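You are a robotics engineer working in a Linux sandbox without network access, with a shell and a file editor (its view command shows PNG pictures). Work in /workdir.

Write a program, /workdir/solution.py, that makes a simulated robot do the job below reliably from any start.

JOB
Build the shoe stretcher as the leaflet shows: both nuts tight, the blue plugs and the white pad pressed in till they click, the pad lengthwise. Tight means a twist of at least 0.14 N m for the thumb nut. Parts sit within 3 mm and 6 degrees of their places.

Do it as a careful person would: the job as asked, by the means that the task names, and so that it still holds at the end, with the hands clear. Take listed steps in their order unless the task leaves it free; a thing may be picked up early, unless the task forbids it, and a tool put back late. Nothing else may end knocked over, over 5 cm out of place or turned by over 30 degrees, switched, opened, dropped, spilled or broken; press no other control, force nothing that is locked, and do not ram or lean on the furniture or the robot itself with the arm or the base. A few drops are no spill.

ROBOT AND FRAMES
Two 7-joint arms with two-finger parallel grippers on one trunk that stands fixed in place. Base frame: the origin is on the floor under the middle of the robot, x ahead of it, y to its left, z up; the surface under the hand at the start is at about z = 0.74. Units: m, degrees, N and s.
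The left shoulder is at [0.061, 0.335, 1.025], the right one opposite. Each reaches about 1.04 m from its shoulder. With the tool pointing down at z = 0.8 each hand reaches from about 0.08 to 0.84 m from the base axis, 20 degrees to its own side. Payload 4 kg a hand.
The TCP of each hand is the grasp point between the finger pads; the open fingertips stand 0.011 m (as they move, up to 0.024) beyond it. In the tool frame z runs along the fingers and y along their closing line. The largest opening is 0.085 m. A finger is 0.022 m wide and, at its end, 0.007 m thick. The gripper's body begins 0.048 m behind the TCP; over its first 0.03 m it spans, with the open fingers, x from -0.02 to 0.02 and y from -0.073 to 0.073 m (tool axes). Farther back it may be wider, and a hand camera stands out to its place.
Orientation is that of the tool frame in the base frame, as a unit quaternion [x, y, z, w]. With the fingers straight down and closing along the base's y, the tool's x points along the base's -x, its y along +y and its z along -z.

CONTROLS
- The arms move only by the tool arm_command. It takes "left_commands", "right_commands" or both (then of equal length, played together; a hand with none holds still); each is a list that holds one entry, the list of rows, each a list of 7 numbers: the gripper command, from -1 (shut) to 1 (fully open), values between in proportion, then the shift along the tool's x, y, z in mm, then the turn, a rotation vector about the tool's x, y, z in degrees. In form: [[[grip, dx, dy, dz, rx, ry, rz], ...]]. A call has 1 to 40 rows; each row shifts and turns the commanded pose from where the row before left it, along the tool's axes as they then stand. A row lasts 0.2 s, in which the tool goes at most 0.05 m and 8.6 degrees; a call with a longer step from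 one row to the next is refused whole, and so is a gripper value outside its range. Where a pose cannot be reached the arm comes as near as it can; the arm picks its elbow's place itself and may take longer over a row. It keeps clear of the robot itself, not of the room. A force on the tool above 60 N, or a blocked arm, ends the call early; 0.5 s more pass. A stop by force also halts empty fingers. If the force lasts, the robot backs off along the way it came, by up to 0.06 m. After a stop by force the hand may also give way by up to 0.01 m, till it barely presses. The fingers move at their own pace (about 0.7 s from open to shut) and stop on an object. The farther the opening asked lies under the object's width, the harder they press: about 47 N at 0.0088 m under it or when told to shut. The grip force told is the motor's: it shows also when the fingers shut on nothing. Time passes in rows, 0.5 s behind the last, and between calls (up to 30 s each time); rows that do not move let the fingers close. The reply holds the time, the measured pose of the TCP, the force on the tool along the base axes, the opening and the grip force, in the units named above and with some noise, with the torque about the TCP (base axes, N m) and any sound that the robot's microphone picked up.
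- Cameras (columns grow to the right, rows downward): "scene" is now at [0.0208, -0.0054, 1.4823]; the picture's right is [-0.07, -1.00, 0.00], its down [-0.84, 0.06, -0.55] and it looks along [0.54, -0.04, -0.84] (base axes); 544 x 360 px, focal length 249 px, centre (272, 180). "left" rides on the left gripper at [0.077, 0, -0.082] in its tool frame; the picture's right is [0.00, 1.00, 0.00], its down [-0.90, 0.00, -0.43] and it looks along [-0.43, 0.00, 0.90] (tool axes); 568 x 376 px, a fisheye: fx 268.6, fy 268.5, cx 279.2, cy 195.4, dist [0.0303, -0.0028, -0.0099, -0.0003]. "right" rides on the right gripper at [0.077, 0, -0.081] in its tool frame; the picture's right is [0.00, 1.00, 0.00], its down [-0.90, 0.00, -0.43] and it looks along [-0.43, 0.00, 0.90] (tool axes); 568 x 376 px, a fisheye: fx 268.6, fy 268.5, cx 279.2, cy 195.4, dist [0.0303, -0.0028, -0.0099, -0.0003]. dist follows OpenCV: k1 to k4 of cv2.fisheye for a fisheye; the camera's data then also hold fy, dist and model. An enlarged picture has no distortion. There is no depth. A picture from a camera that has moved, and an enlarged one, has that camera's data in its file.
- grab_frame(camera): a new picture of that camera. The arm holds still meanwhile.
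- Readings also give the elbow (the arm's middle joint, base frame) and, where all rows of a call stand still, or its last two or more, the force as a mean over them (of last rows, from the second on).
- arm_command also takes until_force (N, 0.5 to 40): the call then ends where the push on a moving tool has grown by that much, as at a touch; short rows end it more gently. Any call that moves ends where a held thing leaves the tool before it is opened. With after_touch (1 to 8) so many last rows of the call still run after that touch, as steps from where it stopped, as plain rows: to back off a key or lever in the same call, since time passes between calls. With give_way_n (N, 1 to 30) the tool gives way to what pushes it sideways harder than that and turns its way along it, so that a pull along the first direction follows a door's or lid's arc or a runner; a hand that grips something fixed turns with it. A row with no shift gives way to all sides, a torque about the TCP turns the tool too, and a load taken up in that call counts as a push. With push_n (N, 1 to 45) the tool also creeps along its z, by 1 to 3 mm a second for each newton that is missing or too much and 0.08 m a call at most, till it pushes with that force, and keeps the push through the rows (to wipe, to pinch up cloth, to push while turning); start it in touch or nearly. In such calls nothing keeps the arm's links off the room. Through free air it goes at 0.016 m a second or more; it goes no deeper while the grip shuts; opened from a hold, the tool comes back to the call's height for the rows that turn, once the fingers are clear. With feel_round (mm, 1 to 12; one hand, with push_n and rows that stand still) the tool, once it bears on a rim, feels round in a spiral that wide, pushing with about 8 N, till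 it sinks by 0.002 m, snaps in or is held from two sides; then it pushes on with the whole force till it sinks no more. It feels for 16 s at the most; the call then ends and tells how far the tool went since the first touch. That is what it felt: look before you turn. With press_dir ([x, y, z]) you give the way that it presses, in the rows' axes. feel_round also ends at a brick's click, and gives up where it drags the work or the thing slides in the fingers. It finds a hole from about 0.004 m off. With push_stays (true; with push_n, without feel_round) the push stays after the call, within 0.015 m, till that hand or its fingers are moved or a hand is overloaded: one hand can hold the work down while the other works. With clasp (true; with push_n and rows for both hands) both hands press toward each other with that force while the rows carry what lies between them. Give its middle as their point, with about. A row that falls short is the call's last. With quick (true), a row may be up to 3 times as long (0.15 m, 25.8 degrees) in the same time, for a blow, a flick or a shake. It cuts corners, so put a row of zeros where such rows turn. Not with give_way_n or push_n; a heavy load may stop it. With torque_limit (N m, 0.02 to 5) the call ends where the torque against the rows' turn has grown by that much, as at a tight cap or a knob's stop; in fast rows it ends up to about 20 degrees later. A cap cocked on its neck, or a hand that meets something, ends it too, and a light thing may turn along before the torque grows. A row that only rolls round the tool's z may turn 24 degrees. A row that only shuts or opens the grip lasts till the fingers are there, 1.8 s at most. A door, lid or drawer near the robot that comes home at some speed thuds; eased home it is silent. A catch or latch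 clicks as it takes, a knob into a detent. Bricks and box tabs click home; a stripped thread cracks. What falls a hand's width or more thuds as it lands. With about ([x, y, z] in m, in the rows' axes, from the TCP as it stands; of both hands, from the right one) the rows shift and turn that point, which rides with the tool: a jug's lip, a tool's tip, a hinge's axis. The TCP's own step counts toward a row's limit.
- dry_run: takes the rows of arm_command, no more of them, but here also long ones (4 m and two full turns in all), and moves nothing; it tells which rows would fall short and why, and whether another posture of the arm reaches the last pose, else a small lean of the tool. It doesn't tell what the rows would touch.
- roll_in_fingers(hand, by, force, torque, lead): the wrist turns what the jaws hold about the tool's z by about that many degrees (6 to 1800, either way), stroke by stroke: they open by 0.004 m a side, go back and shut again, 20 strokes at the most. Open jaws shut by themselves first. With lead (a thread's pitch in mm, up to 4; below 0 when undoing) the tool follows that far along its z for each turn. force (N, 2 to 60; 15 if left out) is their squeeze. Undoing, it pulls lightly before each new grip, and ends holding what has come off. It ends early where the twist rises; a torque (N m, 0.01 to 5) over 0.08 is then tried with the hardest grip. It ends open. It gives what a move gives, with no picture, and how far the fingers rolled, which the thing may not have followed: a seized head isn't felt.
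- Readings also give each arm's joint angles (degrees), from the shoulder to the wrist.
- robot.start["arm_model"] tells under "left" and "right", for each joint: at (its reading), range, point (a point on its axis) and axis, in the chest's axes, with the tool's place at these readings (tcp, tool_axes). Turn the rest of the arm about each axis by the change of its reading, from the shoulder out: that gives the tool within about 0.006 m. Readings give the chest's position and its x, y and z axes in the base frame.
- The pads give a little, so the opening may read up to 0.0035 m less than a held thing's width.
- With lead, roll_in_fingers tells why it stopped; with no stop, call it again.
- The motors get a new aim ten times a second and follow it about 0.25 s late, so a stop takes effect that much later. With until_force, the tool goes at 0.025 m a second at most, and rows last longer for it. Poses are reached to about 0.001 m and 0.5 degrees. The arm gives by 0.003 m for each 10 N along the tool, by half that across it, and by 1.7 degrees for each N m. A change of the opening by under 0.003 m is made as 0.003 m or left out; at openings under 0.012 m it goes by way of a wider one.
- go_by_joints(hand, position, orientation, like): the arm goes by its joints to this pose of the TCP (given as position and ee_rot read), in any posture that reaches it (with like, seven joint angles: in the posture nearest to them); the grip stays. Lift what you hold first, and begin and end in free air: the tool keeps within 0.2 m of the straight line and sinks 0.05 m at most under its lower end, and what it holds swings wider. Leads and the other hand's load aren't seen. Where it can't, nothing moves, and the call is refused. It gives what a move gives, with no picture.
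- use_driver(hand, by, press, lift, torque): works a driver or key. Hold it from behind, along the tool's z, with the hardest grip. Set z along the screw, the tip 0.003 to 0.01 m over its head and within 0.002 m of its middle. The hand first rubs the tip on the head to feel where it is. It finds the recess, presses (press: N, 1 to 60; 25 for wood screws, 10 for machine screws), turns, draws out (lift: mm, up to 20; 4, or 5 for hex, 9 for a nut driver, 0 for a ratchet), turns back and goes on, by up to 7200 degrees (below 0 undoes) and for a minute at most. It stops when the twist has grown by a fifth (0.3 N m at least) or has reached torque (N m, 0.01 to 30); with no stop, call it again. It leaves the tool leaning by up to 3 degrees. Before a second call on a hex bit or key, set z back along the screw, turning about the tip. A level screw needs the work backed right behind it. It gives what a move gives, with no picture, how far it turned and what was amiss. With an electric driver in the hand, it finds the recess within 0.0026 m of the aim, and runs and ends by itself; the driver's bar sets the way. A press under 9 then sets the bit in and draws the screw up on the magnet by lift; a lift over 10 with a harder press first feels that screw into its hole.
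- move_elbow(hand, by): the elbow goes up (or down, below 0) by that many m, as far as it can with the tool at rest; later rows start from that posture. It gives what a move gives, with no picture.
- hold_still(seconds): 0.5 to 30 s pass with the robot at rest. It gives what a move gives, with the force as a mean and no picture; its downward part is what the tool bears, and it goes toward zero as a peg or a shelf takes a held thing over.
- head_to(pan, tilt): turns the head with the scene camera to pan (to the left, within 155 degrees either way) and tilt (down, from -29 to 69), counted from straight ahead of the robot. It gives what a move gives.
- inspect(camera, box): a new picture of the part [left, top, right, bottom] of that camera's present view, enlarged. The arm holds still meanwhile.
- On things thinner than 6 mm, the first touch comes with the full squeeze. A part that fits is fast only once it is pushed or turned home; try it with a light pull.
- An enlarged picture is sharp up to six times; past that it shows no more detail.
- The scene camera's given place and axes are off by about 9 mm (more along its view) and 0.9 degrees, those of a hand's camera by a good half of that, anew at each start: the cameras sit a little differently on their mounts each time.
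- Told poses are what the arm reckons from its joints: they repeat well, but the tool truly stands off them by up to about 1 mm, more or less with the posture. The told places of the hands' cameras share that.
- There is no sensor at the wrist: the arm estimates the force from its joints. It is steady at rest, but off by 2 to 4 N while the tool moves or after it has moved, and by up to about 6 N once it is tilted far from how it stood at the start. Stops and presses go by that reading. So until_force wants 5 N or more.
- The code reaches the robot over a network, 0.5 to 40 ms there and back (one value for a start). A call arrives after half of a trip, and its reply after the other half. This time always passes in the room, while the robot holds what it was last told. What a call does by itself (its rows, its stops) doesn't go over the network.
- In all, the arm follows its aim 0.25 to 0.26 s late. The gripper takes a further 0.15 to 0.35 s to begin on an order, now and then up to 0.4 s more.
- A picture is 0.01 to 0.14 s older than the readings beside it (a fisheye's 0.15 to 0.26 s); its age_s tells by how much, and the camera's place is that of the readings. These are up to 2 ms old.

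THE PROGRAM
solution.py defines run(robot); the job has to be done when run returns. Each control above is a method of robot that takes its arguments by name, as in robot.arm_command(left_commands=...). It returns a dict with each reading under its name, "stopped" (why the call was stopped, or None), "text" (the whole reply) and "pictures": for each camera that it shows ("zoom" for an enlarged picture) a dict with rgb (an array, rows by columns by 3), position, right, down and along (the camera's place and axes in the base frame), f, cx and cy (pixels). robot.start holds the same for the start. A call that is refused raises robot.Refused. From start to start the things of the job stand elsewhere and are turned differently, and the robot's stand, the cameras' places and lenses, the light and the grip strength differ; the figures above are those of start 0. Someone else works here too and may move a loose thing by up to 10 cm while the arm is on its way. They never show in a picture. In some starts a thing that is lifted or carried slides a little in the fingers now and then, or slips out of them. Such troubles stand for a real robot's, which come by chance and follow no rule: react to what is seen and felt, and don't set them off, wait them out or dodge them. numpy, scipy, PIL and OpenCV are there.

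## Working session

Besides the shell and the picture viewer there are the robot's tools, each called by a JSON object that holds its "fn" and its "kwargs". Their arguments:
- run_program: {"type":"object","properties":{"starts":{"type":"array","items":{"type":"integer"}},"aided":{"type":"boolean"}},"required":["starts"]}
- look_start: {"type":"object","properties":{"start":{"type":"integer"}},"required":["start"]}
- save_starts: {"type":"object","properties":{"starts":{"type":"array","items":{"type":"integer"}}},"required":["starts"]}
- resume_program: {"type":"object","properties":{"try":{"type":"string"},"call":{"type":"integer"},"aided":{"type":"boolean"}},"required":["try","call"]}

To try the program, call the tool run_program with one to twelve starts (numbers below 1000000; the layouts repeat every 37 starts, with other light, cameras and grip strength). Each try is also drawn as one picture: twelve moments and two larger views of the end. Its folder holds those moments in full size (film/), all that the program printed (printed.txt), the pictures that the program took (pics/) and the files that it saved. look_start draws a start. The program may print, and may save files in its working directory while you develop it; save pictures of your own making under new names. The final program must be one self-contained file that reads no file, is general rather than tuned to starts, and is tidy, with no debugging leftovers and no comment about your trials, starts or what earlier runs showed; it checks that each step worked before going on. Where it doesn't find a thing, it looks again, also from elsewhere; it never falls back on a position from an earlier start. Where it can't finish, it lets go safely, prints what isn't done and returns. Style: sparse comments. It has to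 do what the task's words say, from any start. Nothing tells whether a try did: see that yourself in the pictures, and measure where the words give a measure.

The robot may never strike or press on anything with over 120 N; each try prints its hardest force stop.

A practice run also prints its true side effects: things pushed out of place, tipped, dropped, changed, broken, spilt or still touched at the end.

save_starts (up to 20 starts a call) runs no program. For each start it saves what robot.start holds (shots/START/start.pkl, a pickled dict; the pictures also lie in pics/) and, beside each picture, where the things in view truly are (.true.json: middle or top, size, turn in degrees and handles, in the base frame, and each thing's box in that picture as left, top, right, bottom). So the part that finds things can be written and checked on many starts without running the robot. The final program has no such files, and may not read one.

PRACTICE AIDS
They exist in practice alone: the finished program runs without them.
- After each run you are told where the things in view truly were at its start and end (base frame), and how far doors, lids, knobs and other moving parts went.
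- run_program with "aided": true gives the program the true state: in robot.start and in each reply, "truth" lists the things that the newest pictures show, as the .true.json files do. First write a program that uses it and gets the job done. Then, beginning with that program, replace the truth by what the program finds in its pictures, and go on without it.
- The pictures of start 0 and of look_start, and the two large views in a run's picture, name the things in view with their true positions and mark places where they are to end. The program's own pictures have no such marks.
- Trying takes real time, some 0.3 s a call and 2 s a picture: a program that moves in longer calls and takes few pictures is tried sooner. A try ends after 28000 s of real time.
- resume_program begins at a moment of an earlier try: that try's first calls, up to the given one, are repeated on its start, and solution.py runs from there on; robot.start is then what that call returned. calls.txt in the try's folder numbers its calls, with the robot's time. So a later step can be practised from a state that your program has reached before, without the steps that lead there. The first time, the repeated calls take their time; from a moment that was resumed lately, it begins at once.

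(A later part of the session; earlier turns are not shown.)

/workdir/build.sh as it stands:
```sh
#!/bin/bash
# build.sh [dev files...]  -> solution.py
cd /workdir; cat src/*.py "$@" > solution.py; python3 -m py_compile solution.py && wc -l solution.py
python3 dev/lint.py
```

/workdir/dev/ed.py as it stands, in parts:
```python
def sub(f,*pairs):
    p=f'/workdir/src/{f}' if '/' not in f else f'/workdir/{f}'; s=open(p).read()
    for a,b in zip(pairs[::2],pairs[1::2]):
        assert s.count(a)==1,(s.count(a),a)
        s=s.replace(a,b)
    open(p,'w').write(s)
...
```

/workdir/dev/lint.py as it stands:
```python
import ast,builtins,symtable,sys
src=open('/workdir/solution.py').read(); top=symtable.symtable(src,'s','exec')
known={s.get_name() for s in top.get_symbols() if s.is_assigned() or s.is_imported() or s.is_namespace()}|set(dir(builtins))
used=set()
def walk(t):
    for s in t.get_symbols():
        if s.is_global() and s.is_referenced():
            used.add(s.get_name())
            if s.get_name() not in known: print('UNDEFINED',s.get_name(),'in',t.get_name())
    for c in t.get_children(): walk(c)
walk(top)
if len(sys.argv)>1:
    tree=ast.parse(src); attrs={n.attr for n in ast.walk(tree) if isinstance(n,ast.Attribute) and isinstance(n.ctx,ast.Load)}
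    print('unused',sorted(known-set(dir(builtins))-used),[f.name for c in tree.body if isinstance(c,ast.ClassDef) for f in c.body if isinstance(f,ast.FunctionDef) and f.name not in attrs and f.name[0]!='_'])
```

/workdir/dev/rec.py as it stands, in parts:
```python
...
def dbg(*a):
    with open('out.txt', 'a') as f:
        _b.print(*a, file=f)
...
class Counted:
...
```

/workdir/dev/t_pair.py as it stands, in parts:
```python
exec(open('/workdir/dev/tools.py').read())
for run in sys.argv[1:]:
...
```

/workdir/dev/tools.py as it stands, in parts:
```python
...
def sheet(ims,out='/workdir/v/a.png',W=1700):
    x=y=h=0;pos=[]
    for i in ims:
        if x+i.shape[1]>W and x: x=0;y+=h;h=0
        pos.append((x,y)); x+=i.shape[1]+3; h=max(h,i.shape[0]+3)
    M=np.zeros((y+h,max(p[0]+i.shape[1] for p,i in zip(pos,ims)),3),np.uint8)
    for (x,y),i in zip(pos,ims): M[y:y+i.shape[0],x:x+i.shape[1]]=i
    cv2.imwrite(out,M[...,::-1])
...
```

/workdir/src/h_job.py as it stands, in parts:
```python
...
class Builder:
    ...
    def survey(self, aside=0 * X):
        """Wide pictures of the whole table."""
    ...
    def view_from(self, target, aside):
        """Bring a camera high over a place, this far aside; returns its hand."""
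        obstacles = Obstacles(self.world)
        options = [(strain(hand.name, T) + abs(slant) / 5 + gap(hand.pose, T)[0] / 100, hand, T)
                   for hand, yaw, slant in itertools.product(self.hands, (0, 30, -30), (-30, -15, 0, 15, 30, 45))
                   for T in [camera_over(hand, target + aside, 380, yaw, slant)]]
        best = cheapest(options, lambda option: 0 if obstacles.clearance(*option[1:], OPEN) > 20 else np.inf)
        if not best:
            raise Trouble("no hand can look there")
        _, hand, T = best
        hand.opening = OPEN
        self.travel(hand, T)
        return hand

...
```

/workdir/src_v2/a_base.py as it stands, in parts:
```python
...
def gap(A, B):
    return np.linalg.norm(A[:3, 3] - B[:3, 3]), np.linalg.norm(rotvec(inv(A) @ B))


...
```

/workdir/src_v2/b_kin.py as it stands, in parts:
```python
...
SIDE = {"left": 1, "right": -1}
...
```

View /workdir/v/a.png

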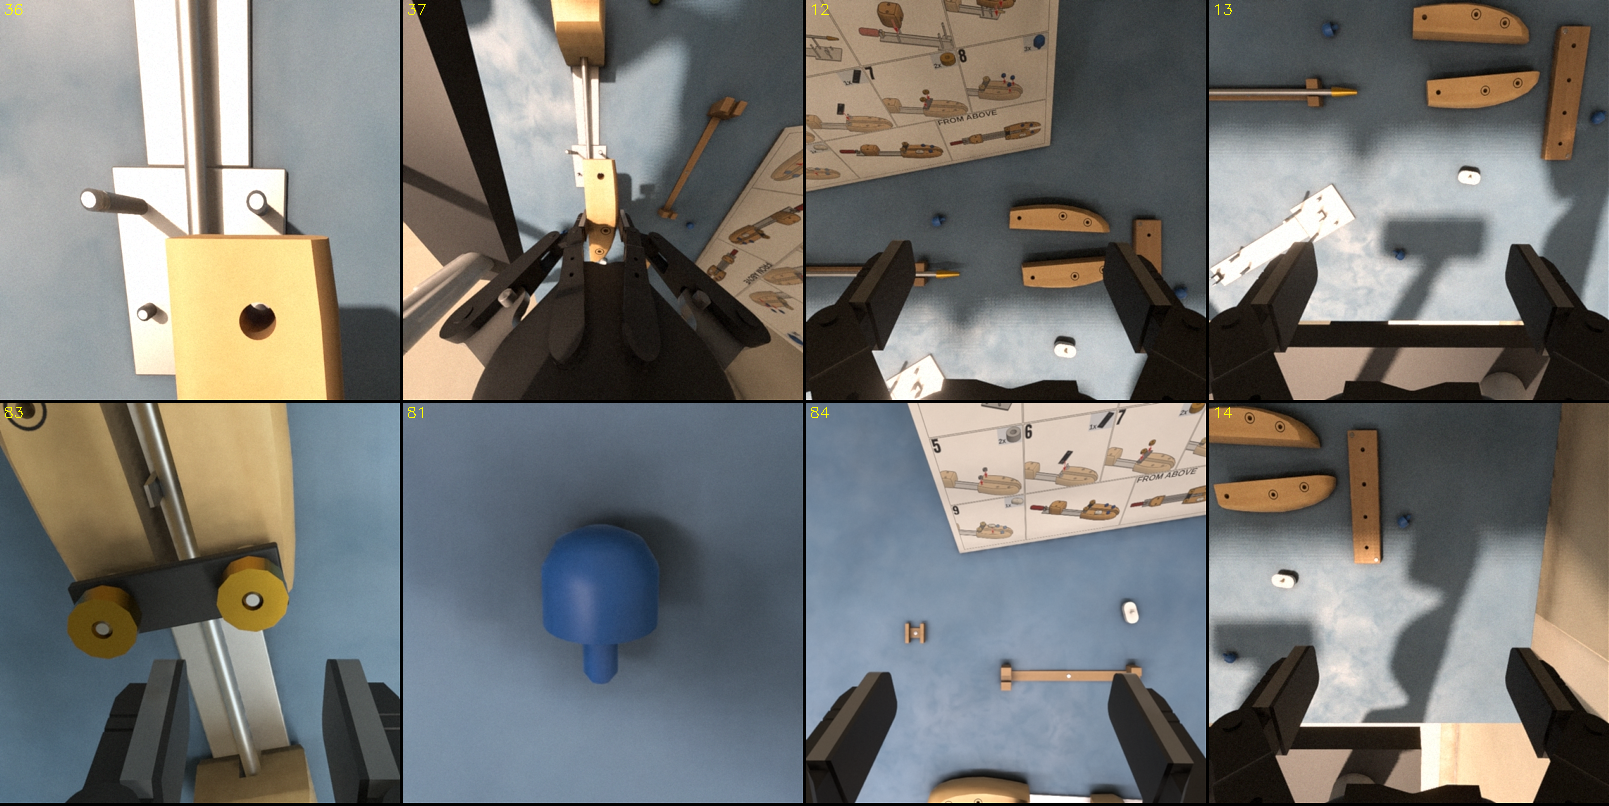

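```bash
cd /workdir
cat > /tmp/e.py <<'E'
exec(open('/workdir/dev/ed.py').read())
sub('g_plan.py','-1, 61)','-1, 64)')
sub('h_job.py','+ gap(hand.pose, T)[0] / 100, hand, T)','+ gap(hand.pose, T)[0] / 100 - target[1] * SIDE[hand.name] / 50, hand, T)')
E
python3 /tmp/e.py; ls shots | tr '\n' ' '; ls shots/0 shots/0/pics; df -h /workdir | tail -1
```

```text
0 1 10 11 12 13 14 15 16 17 18 19 2 3 4 5 6 7 8 9 shots/0:
pics
start.pkl

shots/0/pics:
000_left.json
000_left.png
000_left.true.json
000_right.json
000_right.png
000_right.true.json
000_scene.json
000_scene.png
000_scene.true.json
/dev/vda        252G  2.8G   79G   4% /
```

{"fn": "save_starts", "kwargs": {"starts": [37,38,39,40,41,42,43,44,45,46,47,48,49,50,51,52,53,54,55,56]}}

```text
shots/37: start.pkl, pics/000_scene.true.json, pics/000_right.true.json, pics/000_left.true.json
shots/38: start.pkl, pics/000_scene.true.json, pics/000_right.true.json, pics/000_left.true.json
shots/39: start.pkl, pics/000_scene.true.json, pics/000_right.true.json, pics/000_left.true.json
shots/40: start.pkl, pics/000_scene.true.json, pics/000_right.true.json, pics/000_left.true.json
shots/41: start.pkl, pics/000_scene.true.json, pics/000_right.true.json, pics/000_left.true.json
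shots/42: start.pkl, pics/000_scene.true.json, pics/000_right.true.json, pics/000_left.true.json
shots/43: start.pkl, pics/000_scene.true.json, pics/000_right.true.json, pics/000_left.true.json
shots/44: start.pkl, pics/000_scene.true.json, pics/000_right.true.json, pics/000_left.true.json
shots/45: start.pkl, pics/000_scene.true.json, pics/000_right.true.json, pics/000_left.true.json
shots/46: start.pkl, pics/000_scene.true.json, pics/000_right.true.json, pics/000_left.true.json
shots/47: start.pkl, pics/000_scene.true.json, pics/000_right.true.json, pics/000_left.true.json
shots/48: start.pkl, pics/000_scene.true.json, pics/000_right.true.json, pics/000_left.true.json
shots/49: start.pkl, pics/000_scene.true.json, pics/000_right.true.json, pics/000_left.true.json
shots/50: start.pkl, pics/000_scene.true.json, pics/000_right.true.json, pics/000_left.true.json
shots/51: start.pkl, pics/000_scene.true.json, pics/000_right.true.json, pics/000_left.true.json
shots/52: start.pkl, pics/000_scene.true.json, pics/000_right.true.json, pics/000_left.true.json
shots/53: start.pkl, pics/000_scene.true.json, pics/000_right.true.json, pics/000_left.true.json
shots/54: start.pkl, pics/000_scene.true.json, pics/000_right.true.json, pics/000_left.true.json
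shots/55: start.pkl, pics/000_scene.true.json, pics/000_right.true.json, pics/000_left.true.json
shots/56: start.pkl, pics/000_scene.true.json, pics/000_right.true.json, pics/000_left.true.json
```

{"fn": "save_starts", "kwargs": {"starts": [74,75,76,77,78,79,80,81,82,83,84,85,86,87,88,89,90,91,92,93]}}

```text
shots/74: start.pkl, pics/000_scene.true.json, pics/000_right.true.json, pics/000_left.true.json
shots/75: start.pkl, pics/000_scene.true.json, pics/000_right.true.json, pics/000_left.true.json
shots/76: start.pkl, pics/000_scene.true.json, pics/000_right.true.json, pics/000_left.true.json
shots/77: start.pkl, pics/000_scene.true.json, pics/000_right.true.json, pics/000_left.true.json
shots/78: start.pkl, pics/000_scene.true.json, pics/000_right.true.json, pics/000_left.true.json
shots/79: start.pkl, pics/000_scene.true.json, pics/000_right.true.json, pics/000_left.true.json
shots/80: start.pkl, pics/000_scene.true.json, pics/000_right.true.json, pics/000_left.true.json
shots/81: start.pkl, pics/000_scene.true.json, pics/000_right.true.json, pics/000_left.true.json
shots/82: start.pkl, pics/000_scene.true.json, pics/000_right.true.json, pics/000_left.true.json
shots/83: start.pkl, pics/000_scene.true.json, pics/000_right.true.json, pics/000_left.true.json
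shots/84: start.pkl, pics/000_scene.true.json, pics/000_right.true.json, pics/000_left.true.json
shots/85: start.pkl, pics/000_scene.true.json, pics/000_right.true.json, pics/000_left.true.json
shots/86: start.pkl, pics/000_scene.true.json, pics/000_right.true.json, pics/000_left.true.json
shots/87: start.pkl, pics/000_scene.true.json, pics/000_right.true.json, pics/000_left.true.json
shots/88: start.pkl, pics/000_scene.true.json, pics/000_right.true.json, pics/000_left.true.json
shots/89: start.pkl, pics/000_scene.true.json, pics/000_right.true.json, pics/000_left.true.json
shots/90: start.pkl, pics/000_scene.true.json, pics/000_right.true.json, pics/000_left.true.json
shots/91: start.pkl, pics/000_scene.true.json, pics/000_right.true.json, pics/000_left.true.json
shots/92: start.pkl, pics/000_scene.true.json, pics/000_right.true.json, pics/000_left.true.json
shots/93: start.pkl, pics/000_scene.true.json, pics/000_right.true.json, pics/000_left.true.json
```

```bash
cd /workdir; cat > dev/lights.py <<'E'
exec(open('/workdir/dev/tools.py').read())
ims=[]
for s in eval(sys.argv[1]):
    im=cv2.imread(f'shots/{s}/pics/000_scene.png')[20:300,70:480,::-1]; im=cv2.resize(im,(162,110),interpolation=cv2.INTER_AREA); cv2.putText(im,str(s),(2,12),0,.45,(255,255,0)); ims.append(im)
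sheet(ims,'/workdir/v/lights.png',1660)
E
python3 dev/lights.py "[k+37*j for j in range(3) for k in range(20)]"
```

```text
(no output)
```

View /workdir/v/lights.png

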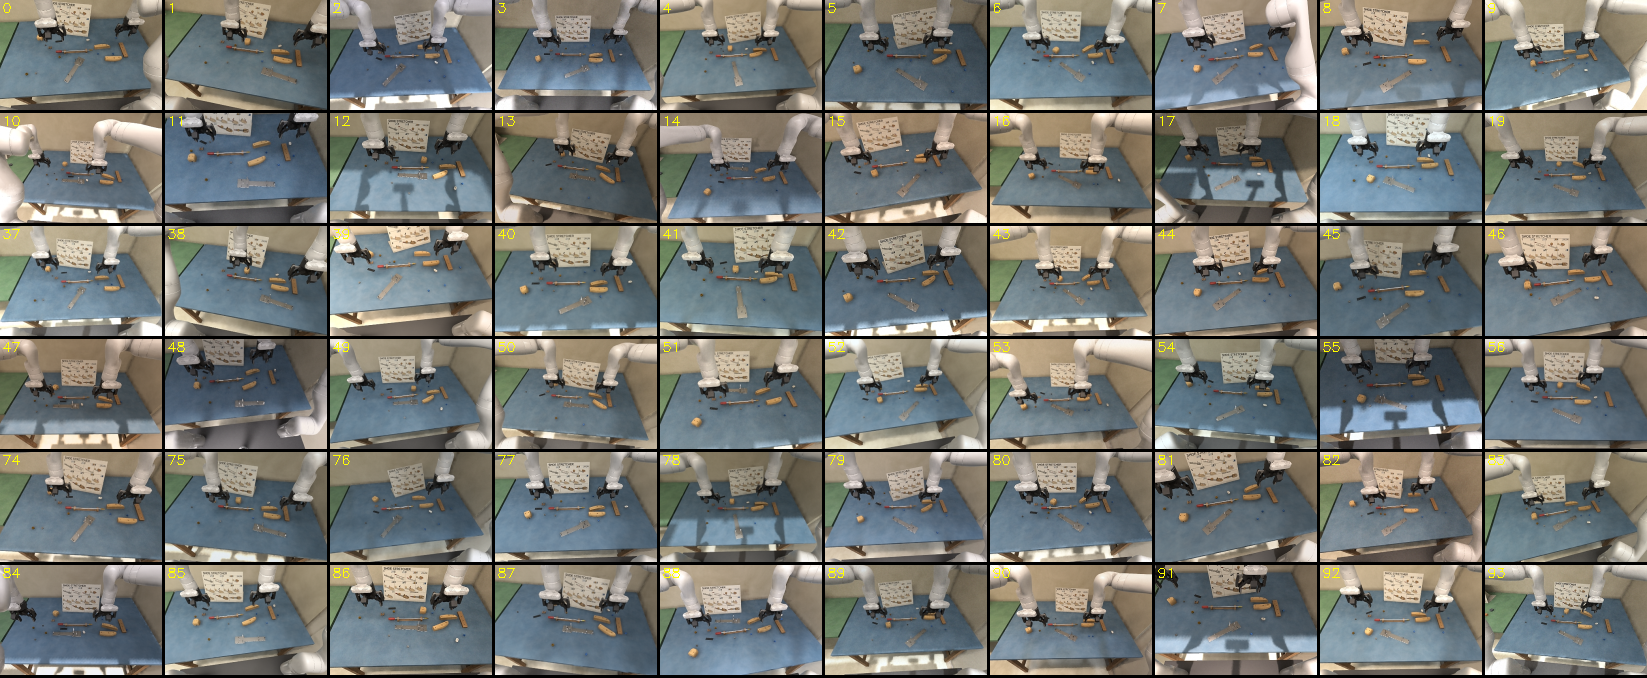

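```bash
cd /workdir; cat > dev/x_survey.py <<'E'

def run(robot):
    b=Builder(Counted(robot)); views=b.survey(); dbg('mounts',[h.mount is h.told_mount for h in b.hands])
E
./build.sh dev/rec.py dev/x_survey.py
```

```text
2046 solution.py
```

{"fn": "run_program", "kwargs": {"starts": [12,47,55,78,91,54,53,82]}}

```text
start 12: the program ran to its end; ended at 40 s after 30 calls; force stops 0; side effects: none; picture: runs/045_start12/film.png
truly, at the start (base frame, m): stretcher bar middle [0.532, -0.018, 0.771], turned -93.0 degrees; stretcher spindle middle [0.616, 0.0, 0.76], turned -90.0 degrees; left toe half middle [0.633, -0.356, 0.757], turned -86.0 degrees; right toe half middle [0.531, -0.277, 0.757], turned -66.0 degrees; heel block middle [0.71, -0.137, 0.763], turned 77.0 degrees; link plate middle [0.761, 0.157, 0.742], turned 3.0 degrees; spacer ring middle [0.454, 0.16, 0.744], turned 89.0 degrees; spacer ring middle [0.356, 0.009, 0.744], turned 41.0 degrees; thumb nut middle [0.714, 0.137, 0.746], turned -137.0 degrees; thumb nut middle [0.646, 0.438, 0.746], turned 65.0 degrees; pressure plug middle [0.443, -0.441, 0.748], turned -152.0 degrees; pressure plug middle [0.732, -0.327, 0.748], turned -83.0 degrees; pressure plug middle [0.69, -0.224, 0.748], turned 2.0 degrees; instep pad middle [0.399, -0.371, 0.752], turned -29.0 degrees
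truly, at the end (base frame, m): stretcher bar middle [0.532, -0.018, 0.771], turned -93.0 degrees; stretcher spindle middle [0.616, 0.0, 0.76], turned -90.0 degrees; left toe half middle [0.633, -0.356, 0.757], turned -86.0 degrees; right toe half middle [0.531, -0.277, 0.757], turned -66.0 degrees; heel block middle [0.71, -0.137, 0.763], turned 77.0 degrees; link plate middle [0.761, 0.157, 0.742], turned 3.0 degrees; spacer ring middle [0.454, 0.16, 0.744], turned 89.0 degrees; spacer ring middle [0.356, 0.009, 0.744], turned 41.0 degrees; thumb nut middle [0.714, 0.137, 0.746], turned -137.0 degrees; thumb nut middle [0.646, 0.438, 0.746], turned 65.0 degrees; pressure plug middle [0.443, -0.441, 0.748], turned -152.0 degrees; pressure plug middle [0.732, -0.327, 0.748], turned -83.0 degrees; pressure plug middle [0.69, -0.224, 0.748], turned 2.0 degrees; instep pad middle [0.399, -0.371, 0.752], turned -29.0 degrees

start 47: the program ran to its end; ended at 39 s after 30 calls; force stops 0; side effects: none; picture: runs/045_start47/film.png
truly, at the start (base frame, m): stretcher bar middle [0.606, 0.125, 0.771], turned -90.0 degrees; stretcher spindle middle [0.716, 0.051, 0.76], turned -90.0 degrees; left toe half middle [0.69, -0.299, 0.757], turned -110.0 degrees; right toe half middle [0.594, -0.266, 0.757], turned -93.0 degrees; heel block middle [0.881, 0.276, 0.763], turned -114.0 degrees; link plate middle [0.67, 0.163, 0.742], turned 1.0 degrees; spacer ring middle [0.709, 0.381, 0.744], turned 8.0 degrees; spacer ring middle [0.538, 0.409, 0.744], turned 169.0 degrees; thumb nut middle [0.612, 0.327, 0.746], turned 125.0 degrees; thumb nut middle [0.677, 0.468, 0.746], turned -99.0 degrees; pressure plug middle [0.658, -0.457, 0.748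], turned -9.0 degrees; pressure plug middle [0.856, -0.245, 0.748], turned 167.0 degrees; pressure plug middle [0.806, -0.243, 0.748], turned 18.0 degrees; instep pad middle [0.619, -0.038, 0.752], turned -162.0 degrees
truly, at the end (base frame, m): stretcher bar middle [0.606, 0.125, 0.771], turned -90.0 degrees; stretcher spindle middle [0.716, 0.051, 0.76], turned -90.0 degrees; left toe half middle [0.69, -0.299, 0.757], turned -110.0 degrees; right toe half middle [0.594, -0.266, 0.757], turned -93.0 degrees; heel block middle [0.881, 0.276, 0.763], turned -114.0 degrees; link plate middle [0.67, 0.163, 0.742], turned 1.0 degrees; spacer ring middle [0.709, 0.381, 0.744], turned 8.0 degrees; spacer ring middle [0.538, 0.409, 0.744], turned 169.0 degrees; thumb nut middle [0.612, 0.327, 0.746], turned 125.0 degrees; thumb nut middle [0.677, 0.468, 0.746], turned -99.0 degrees; pressure plug middle [0.658, -0.457, 0.748], turned -9.0 degrees; pressure plug middle [0.856, -0.245, 0.748], turned 167.0 degrees; pressure plug middle [0.806, -0.243, 0.748], turned 18.0 degrees; instep pad middle [0.619, -0.038, 0.752], turned -162.0 degrees

start 55: the program ran to its end; ended at 40 s after 30 calls; force stops 0; side effects: none; picture: runs/045_start55/film.png
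truly, at the start (base frame, m): stretcher bar middle [0.435, 0.025, 0.771], turned 66.0 degrees; stretcher spindle middle [0.616, 0.05, 0.76], turned -90.0 degrees; left toe half middle [0.694, -0.226, 0.757], turned -95.0 degrees; right toe half middle [0.616, -0.26, 0.757], turned -85.0 degrees; heel block middle [0.478, 0.259, 0.763], turned -24.0 degrees; link plate middle [0.736, 0.301, 0.742], turned 29.0 degrees; spacer ring middle [0.417, 0.189, 0.744], turned 118.0 degrees; spacer ring middle [0.641, 0.422, 0.744], turned -117.0 degrees; thumb nut middle [0.748, 0.147, 0.746], turned 7.0 degrees; thumb nut middle [0.473, 0.4, 0.746], turned -155.0 degrees; pressure plug middle [0.487, -0.155, 0.748], turned -96.0 degrees; pressure plug middle [0.648, -0.524, 0.748], turned 140.0 degrees; pressure plug middle [0.475, -0.425, 0.748], turned -105.0 degrees; instep pad middle [0.75, -0.268, 0.752], turned 5.0 degrees
truly, at the end (base frame, m): stretcher bar middle [0.435, 0.025, 0.771], turned 66.0 degrees; stretcher spindle middle [0.616, 0.05, 0.76], turned -90.0 degrees; left toe half middle [0.694, -0.226, 0.757], turned -95.0 degrees; right toe half middle [0.616, -0.26, 0.757], turned -85.0 degrees; heel block middle [0.478, 0.259, 0.763], turned -24.0 degrees; link plate middle [0.736, 0.301, 0.742], turned 29.0 degrees; spacer ring middle [0.417, 0.189, 0.744], turned 118.0 degrees; spacer ring middle [0.641, 0.422, 0.744], turned -117.0 degrees; thumb nut middle [0.748, 0.147, 0.746], turned 7.0 degrees; thumb nut middle [0.473, 0.4, 0.746], turned -155.0 degrees; pressure plug middle [0.487, -0.155, 0.748], turned -96.0 degrees; pressure plug middle [0.648, -0.524, 0.748], turned 140.0 degrees; pressure plug middle [0.475, -0.425, 0.748], turned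 -105.0 degrees; instep pad middle [0.75, -0.268, 0.752], turned 5.0 degrees

start 78: the program ran to its end; ended at 40 s after 30 calls; force stops 0; side effects: none; picture: runs/045_start78/film.png
truly, at the start (base frame, m): stretcher bar middle [0.406, 0.012, 0.771], turned -170.0 degrees; stretcher spindle middle [0.616, 0.05, 0.76], turned -90.0 degrees; left toe half middle [0.68, -0.276, 0.757], turned -90.0 degrees; right toe half middle [0.609, -0.225, 0.757], turned -77.0 degrees; heel block middle [0.714, 0.069, 0.763], turned -2.0 degrees; link plate middle [0.813, 0.195, 0.742], turned 22.0 degrees; spacer ring middle [0.695, 0.15, 0.744], turned 145.0 degrees; spacer ring middle [0.738, 0.178, 0.744], turned -15.0 degrees; thumb nut middle [0.436, 0.315, 0.746], turned -68.0 degrees; thumb nut middle [0.589, 0.333, 0.746], turned 100.0 degrees; pressure plug middle [0.832, -0.426, 0.748], turned -37.0 degrees; pressure plug middle [0.422, -0.171, 0.748], turned -119.0 degrees; pressure plug middle [0.767, -0.333, 0.748], turned -72.0 degrees; instep pad middle [0.705, -0.12, 0.752], turned -75.0 degrees
truly, at the end (base frame, m): stretcher bar middle [0.406, 0.012, 0.771], turned -170.0 degrees; stretcher spindle middle [0.616, 0.05, 0.76], turned -90.0 degrees; left toe half middle [0.68, -0.276, 0.757], turned -90.0 degrees; right toe half middle [0.609, -0.225, 0.757], turned -77.0 degrees; heel block middle [0.714, 0.069, 0.763], turned -2.0 degrees; link plate middle [0.813, 0.195, 0.742], turned 22.0 degrees; spacer ring middle [0.695, 0.15, 0.744], turned 145.0 degrees; spacer ring middle [0.738, 0.178, 0.744], turned -15.0 degrees; thumb nut middle [0.436, 0.315, 0.746], turned -68.0 degrees; thumb nut middle [0.589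, 0.333, 0.746], turned 100.0 degrees; pressure plug middle [0.832, -0.426, 0.748], turned -37.0 degrees; pressure plug middle [0.422, -0.171, 0.748], turned -119.0 degrees; pressure plug middle [0.767, -0.333, 0.748], turned -72.0 degrees; instep pad middle [0.705, -0.12, 0.752], turned -75.0 degrees

start 91: the program ran to its end; ended at 40 s after 30 calls; force stops 0; side effects: none; picture: runs/045_start91/film.png
truly, at the start (base frame, m): stretcher bar middle [0.382, 0.074, 0.771], turned -59.0 degrees; stretcher spindle middle [0.616, 0.1, 0.76], turned -90.0 degrees; left toe half middle [0.705, -0.235, 0.757], turned -93.0 degrees; right toe half middle [0.616, -0.255, 0.757], turned -85.0 degrees; heel block middle [0.688, 0.554, 0.763], turned 132.0 degrees; link plate middle [0.766, 0.343, 0.742], turned -24.0 degrees; spacer ring middle [0.353, 0.439, 0.744], turned -75.0 degrees; spacer ring middle [0.699, 0.457, 0.744], turned -37.0 degrees; thumb nut middle [0.46, 0.279, 0.746], turned 31.0 degrees; thumb nut middle [0.571, 0.353, 0.746], turned -58.0 degrees; pressure plug middle [0.583, -0.432, 0.748], turned -141.0 degrees; pressure plug middle [0.359, -0.131, 0.748], turned 144.0 degrees; pressure plug middle [0.699, -0.04, 0.748], turned -162.0 degrees; instep pad middle [0.492, -0.242, 0.752], turned 81.0 degrees
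truly, at the end (base frame, m): stretcher bar middle [0.382, 0.074, 0.771], turned -59.0 degrees; stretcher spindle middle [0.616, 0.1, 0.76], turned -90.0 degrees; left toe half middle [0.705, -0.235, 0.757], turned -93.0 degrees; right toe half middle [0.616, -0.255, 0.757], turned -85.0 degrees; heel block middle [0.688, 0.554, 0.763], turned 132.0 degrees; link plate middle [0.766, 0.343, 0.742], turned -24.0 degrees; spacer ring middle [0.353, 0.439, 0.744], turned -75.0 degrees; spacer ring middle [0.699, 0.457, 0.744], turned -37.0 degrees; thumb nut middle [0.46, 0.279, 0.746], turned 31.0 degrees; thumb nut middle [0.571, 0.353, 0.746], turned -58.0 degrees; pressure plug middle [0.583, -0.432, 0.748], turned -141.0 degrees; pressure plug middle [0.359, -0.131, 0.748], turned 144.0 degrees; pressure plug middle [0.699, -0.04, 0.748], turned -162.0 degrees; instep pad middle [0.492, -0.242, 0.752], turned 81.0 degrees

start 54: the program ran to its end; ended at 39 s after 30 calls; force stops 0; side effects: none; picture: runs/045_start54/film.png
truly, at the start (base frame, m): stretcher bar middle [0.382, 0.074, 0.771], turned -59.0 degrees; stretcher spindle middle [0.616, 0.1, 0.76], turned -90.0 degrees; left toe half middle [0.705, -0.235, 0.757], turned -93.0 degrees; right toe half middle [0.616, -0.255, 0.757], turned -85.0 degrees; heel block middle [0.688, 0.554, 0.763], turned 132.0 degrees; link plate middle [0.766, 0.343, 0.742], turned -24.0 degrees; spacer ring middle [0.353, 0.439, 0.744], turned -75.0 degrees; spacer ring middle [0.699, 0.457, 0.744], turned -37.0 degrees; thumb nut middle [0.46, 0.279, 0.746], turned 31.0 degrees; thumb nut middle [0.571, 0.353, 0.746], turned -58.0 degrees; pressure plug middle [0.583, -0.432, 0.748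], turned -141.0 degrees; pressure plug middle [0.359, -0.131, 0.748], turned 144.0 degrees; pressure plug middle [0.699, -0.04, 0.748], turned -162.0 degrees; instep pad middle [0.492, -0.242, 0.752], turned 81.0 degrees
truly, at the end (base frame, m): stretcher bar middle [0.382, 0.074, 0.771], turned -59.0 degrees; stretcher spindle middle [0.616, 0.1, 0.76], turned -90.0 degrees; left toe half middle [0.705, -0.235, 0.757], turned -93.0 degrees; right toe half middle [0.616, -0.255, 0.757], turned -85.0 degrees; heel block middle [0.688, 0.554, 0.763], turned 132.0 degrees; link plate middle [0.766, 0.343, 0.742], turned -24.0 degrees; spacer ring middle [0.353, 0.439, 0.744], turned -75.0 degrees; spacer ring middle [0.699, 0.457, 0.744], turned -37.0 degrees; thumb nut middle [0.46, 0.279, 0.746], turned 31.0 degrees; thumb nut middle [0.571, 0.353, 0.746], turned -58.0 degrees; pressure plug middle [0.583, -0.432, 0.748], turned -141.0 degrees; pressure plug middle [0.359, -0.131, 0.748], turned 144.0 degrees; pressure plug middle [0.699, -0.04, 0.748], turned -162.0 degrees; instep pad middle [0.492, -0.242, 0.752], turned 81.0 degrees

start 53: the program ran to its end; ended at 40 s after 30 calls; force stops 0; side effects: none; picture: runs/045_start53/film.png
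truly, at the start (base frame, m): stretcher bar middle [0.585, 0.02, 0.771], turned -120.0 degrees; stretcher spindle middle [0.716, 0.05, 0.76], turned -90.0 degrees; left toe half middle [0.781, -0.28, 0.757], turned -90.0 degrees; right toe half middle [0.701, -0.245, 0.757], turned -90.0 degrees; heel block middle [0.63, 0.422, 0.763], turned 124.0 degrees; link plate middle [0.852, 0.261, 0.742], turned -29.0 degrees; spacer ring middle [0.742, 0.422, 0.744], turned 162.0 degrees; spacer ring middle [0.829, 0.146, 0.744], turned -126.0 degrees; thumb nut middle [0.774, 0.47, 0.746], turned -85.0 degrees; thumb nut middle [0.634, 0.308, 0.746], turned -42.0 degrees; pressure plug middle [0.545, -0.273, 0.748], turned 90.0 degrees; pressure plug middle [0.846, -0.378, 0.748], turned -73.0 degrees; pressure plug middle [0.552, -0.233, 0.748], turned 87.0 degrees; instep pad middle [0.6, -0.501, 0.752], turned 173.0 degrees
truly, at the end (base frame, m): stretcher bar middle [0.585, 0.02, 0.771], turned -120.0 degrees; stretcher spindle middle [0.716, 0.05, 0.76], turned -90.0 degrees; left toe half middle [0.781, -0.28, 0.757], turned -90.0 degrees; right toe half middle [0.701, -0.245, 0.757], turned -90.0 degrees; heel block middle [0.63, 0.422, 0.763], turned 124.0 degrees; link plate middle [0.852, 0.261, 0.742], turned -29.0 degrees; spacer ring middle [0.829, 0.146, 0.744], turned -126.0 degrees; thumb nut middle [0.634, 0.308, 0.746], turned -42.0 degrees; pressure plug middle [0.545, -0.273, 0.748], turned 90.0 degrees; pressure plug middle [0.846, -0.378, 0.748], turned -73.0 degrees; pressure plug middle [0.552, -0.233, 0.748], turned 87.0 degrees; instep pad middle [0.6, -0.501, 0.752], turned 173.0 degrees

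start 82: the program ran to its end; ended at 40 s after 30 calls; force stops 0; side effects: none; picture: runs/045_start82/film.png
truly, at the start (base frame, m): stretcher bar middle [0.387, -0.013, 0.771], turned 119.0 degrees; stretcher spindle middle [0.616, 0.0, 0.76], turned -90.0 degrees; left toe half middle [0.779, -0.286, 0.757], turned -92.0 degrees; right toe half middle [0.534, -0.201, 0.757], turned -97.0 degrees; heel block middle [0.709, 0.436, 0.763], turned -164.0 degrees; link plate middle [0.565, 0.232, 0.742], turned 13.0 degrees; spacer ring middle [0.544, 0.323, 0.744], turned -93.0 degrees; spacer ring middle [0.661, 0.149, 0.744], turned -94.0 degrees; thumb nut middle [0.53, 0.081, 0.746], turned 18.0 degrees; thumb nut middle [0.542, 0.124, 0.746], turned -16.0 degrees; pressure plug middle [0.456, -0.301, 0.748], turned -152.0 degrees; pressure plug middle [0.712, -0.368, 0.748], turned 166.0 degrees; pressure plug middle [0.478, -0.563, 0.748], turned 166.0 degrees; instep pad middle [0.898, -0.328, 0.752], turned 107.0 degrees
truly, at the end (base frame, m): stretcher bar middle [0.387, -0.013, 0.771], turned 119.0 degrees; stretcher spindle middle [0.616, 0.0, 0.76], turned -90.0 degrees; left toe half middle [0.779, -0.286, 0.757], turned -92.0 degrees; right toe half middle [0.534, -0.201, 0.757], turned -97.0 degrees; heel block middle [0.709, 0.436, 0.763], turned -164.0 degrees; link plate middle [0.565, 0.232, 0.742], turned 13.0 degrees; spacer ring middle [0.544, 0.323, 0.744], turned -93.0 degrees; spacer ring middle [0.661, 0.149, 0.744], turned -94.0 degrees; thumb nut middle [0.53, 0.081, 0.746], turned 18.0 degrees; thumb nut middle [0.542, 0.124, 0.746], turned -16.0 degrees; pressure plug middle [0.456, -0.301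, 0.748], turned -152.0 degrees; pressure plug middle [0.712, -0.368, 0.748], turned 166.0 degrees; pressure plug middle [0.478, -0.563, 0.748], turned 166.0 degrees; instep pad middle [0.898, -0.328, 0.752], turned 107.0 degrees
```

```bash
cd /workdir && ls && wc -l src/*.py && ls runs | tail -20
```

```text
__pycache__
build.sh
dev
dev0.py
exp_base.py
log.sh
mont.py
pics
quiet.py
resume.sh
runs
shots
solution.py
src
src_v1
src_v2
start0
tr.py
v
    84 src/a_base.py
    66 src/b_kin.py
   172 src/c_vision.py
   240 src/d_shapes.py
   246 src/e_world.py
   203 src/f_hand.py
   316 src/g_plan.py
   652 src/h_job.py
  1979 total
038_start2
039_start2
040_start7
041_start7
042_start11
042_start13
042_start17
042_start2
042_start3
042_start5
042_start6
042_start7
045_start12
045_start47
045_start53
045_start54
045_start55
045_start78
045_start82
045_start91
```

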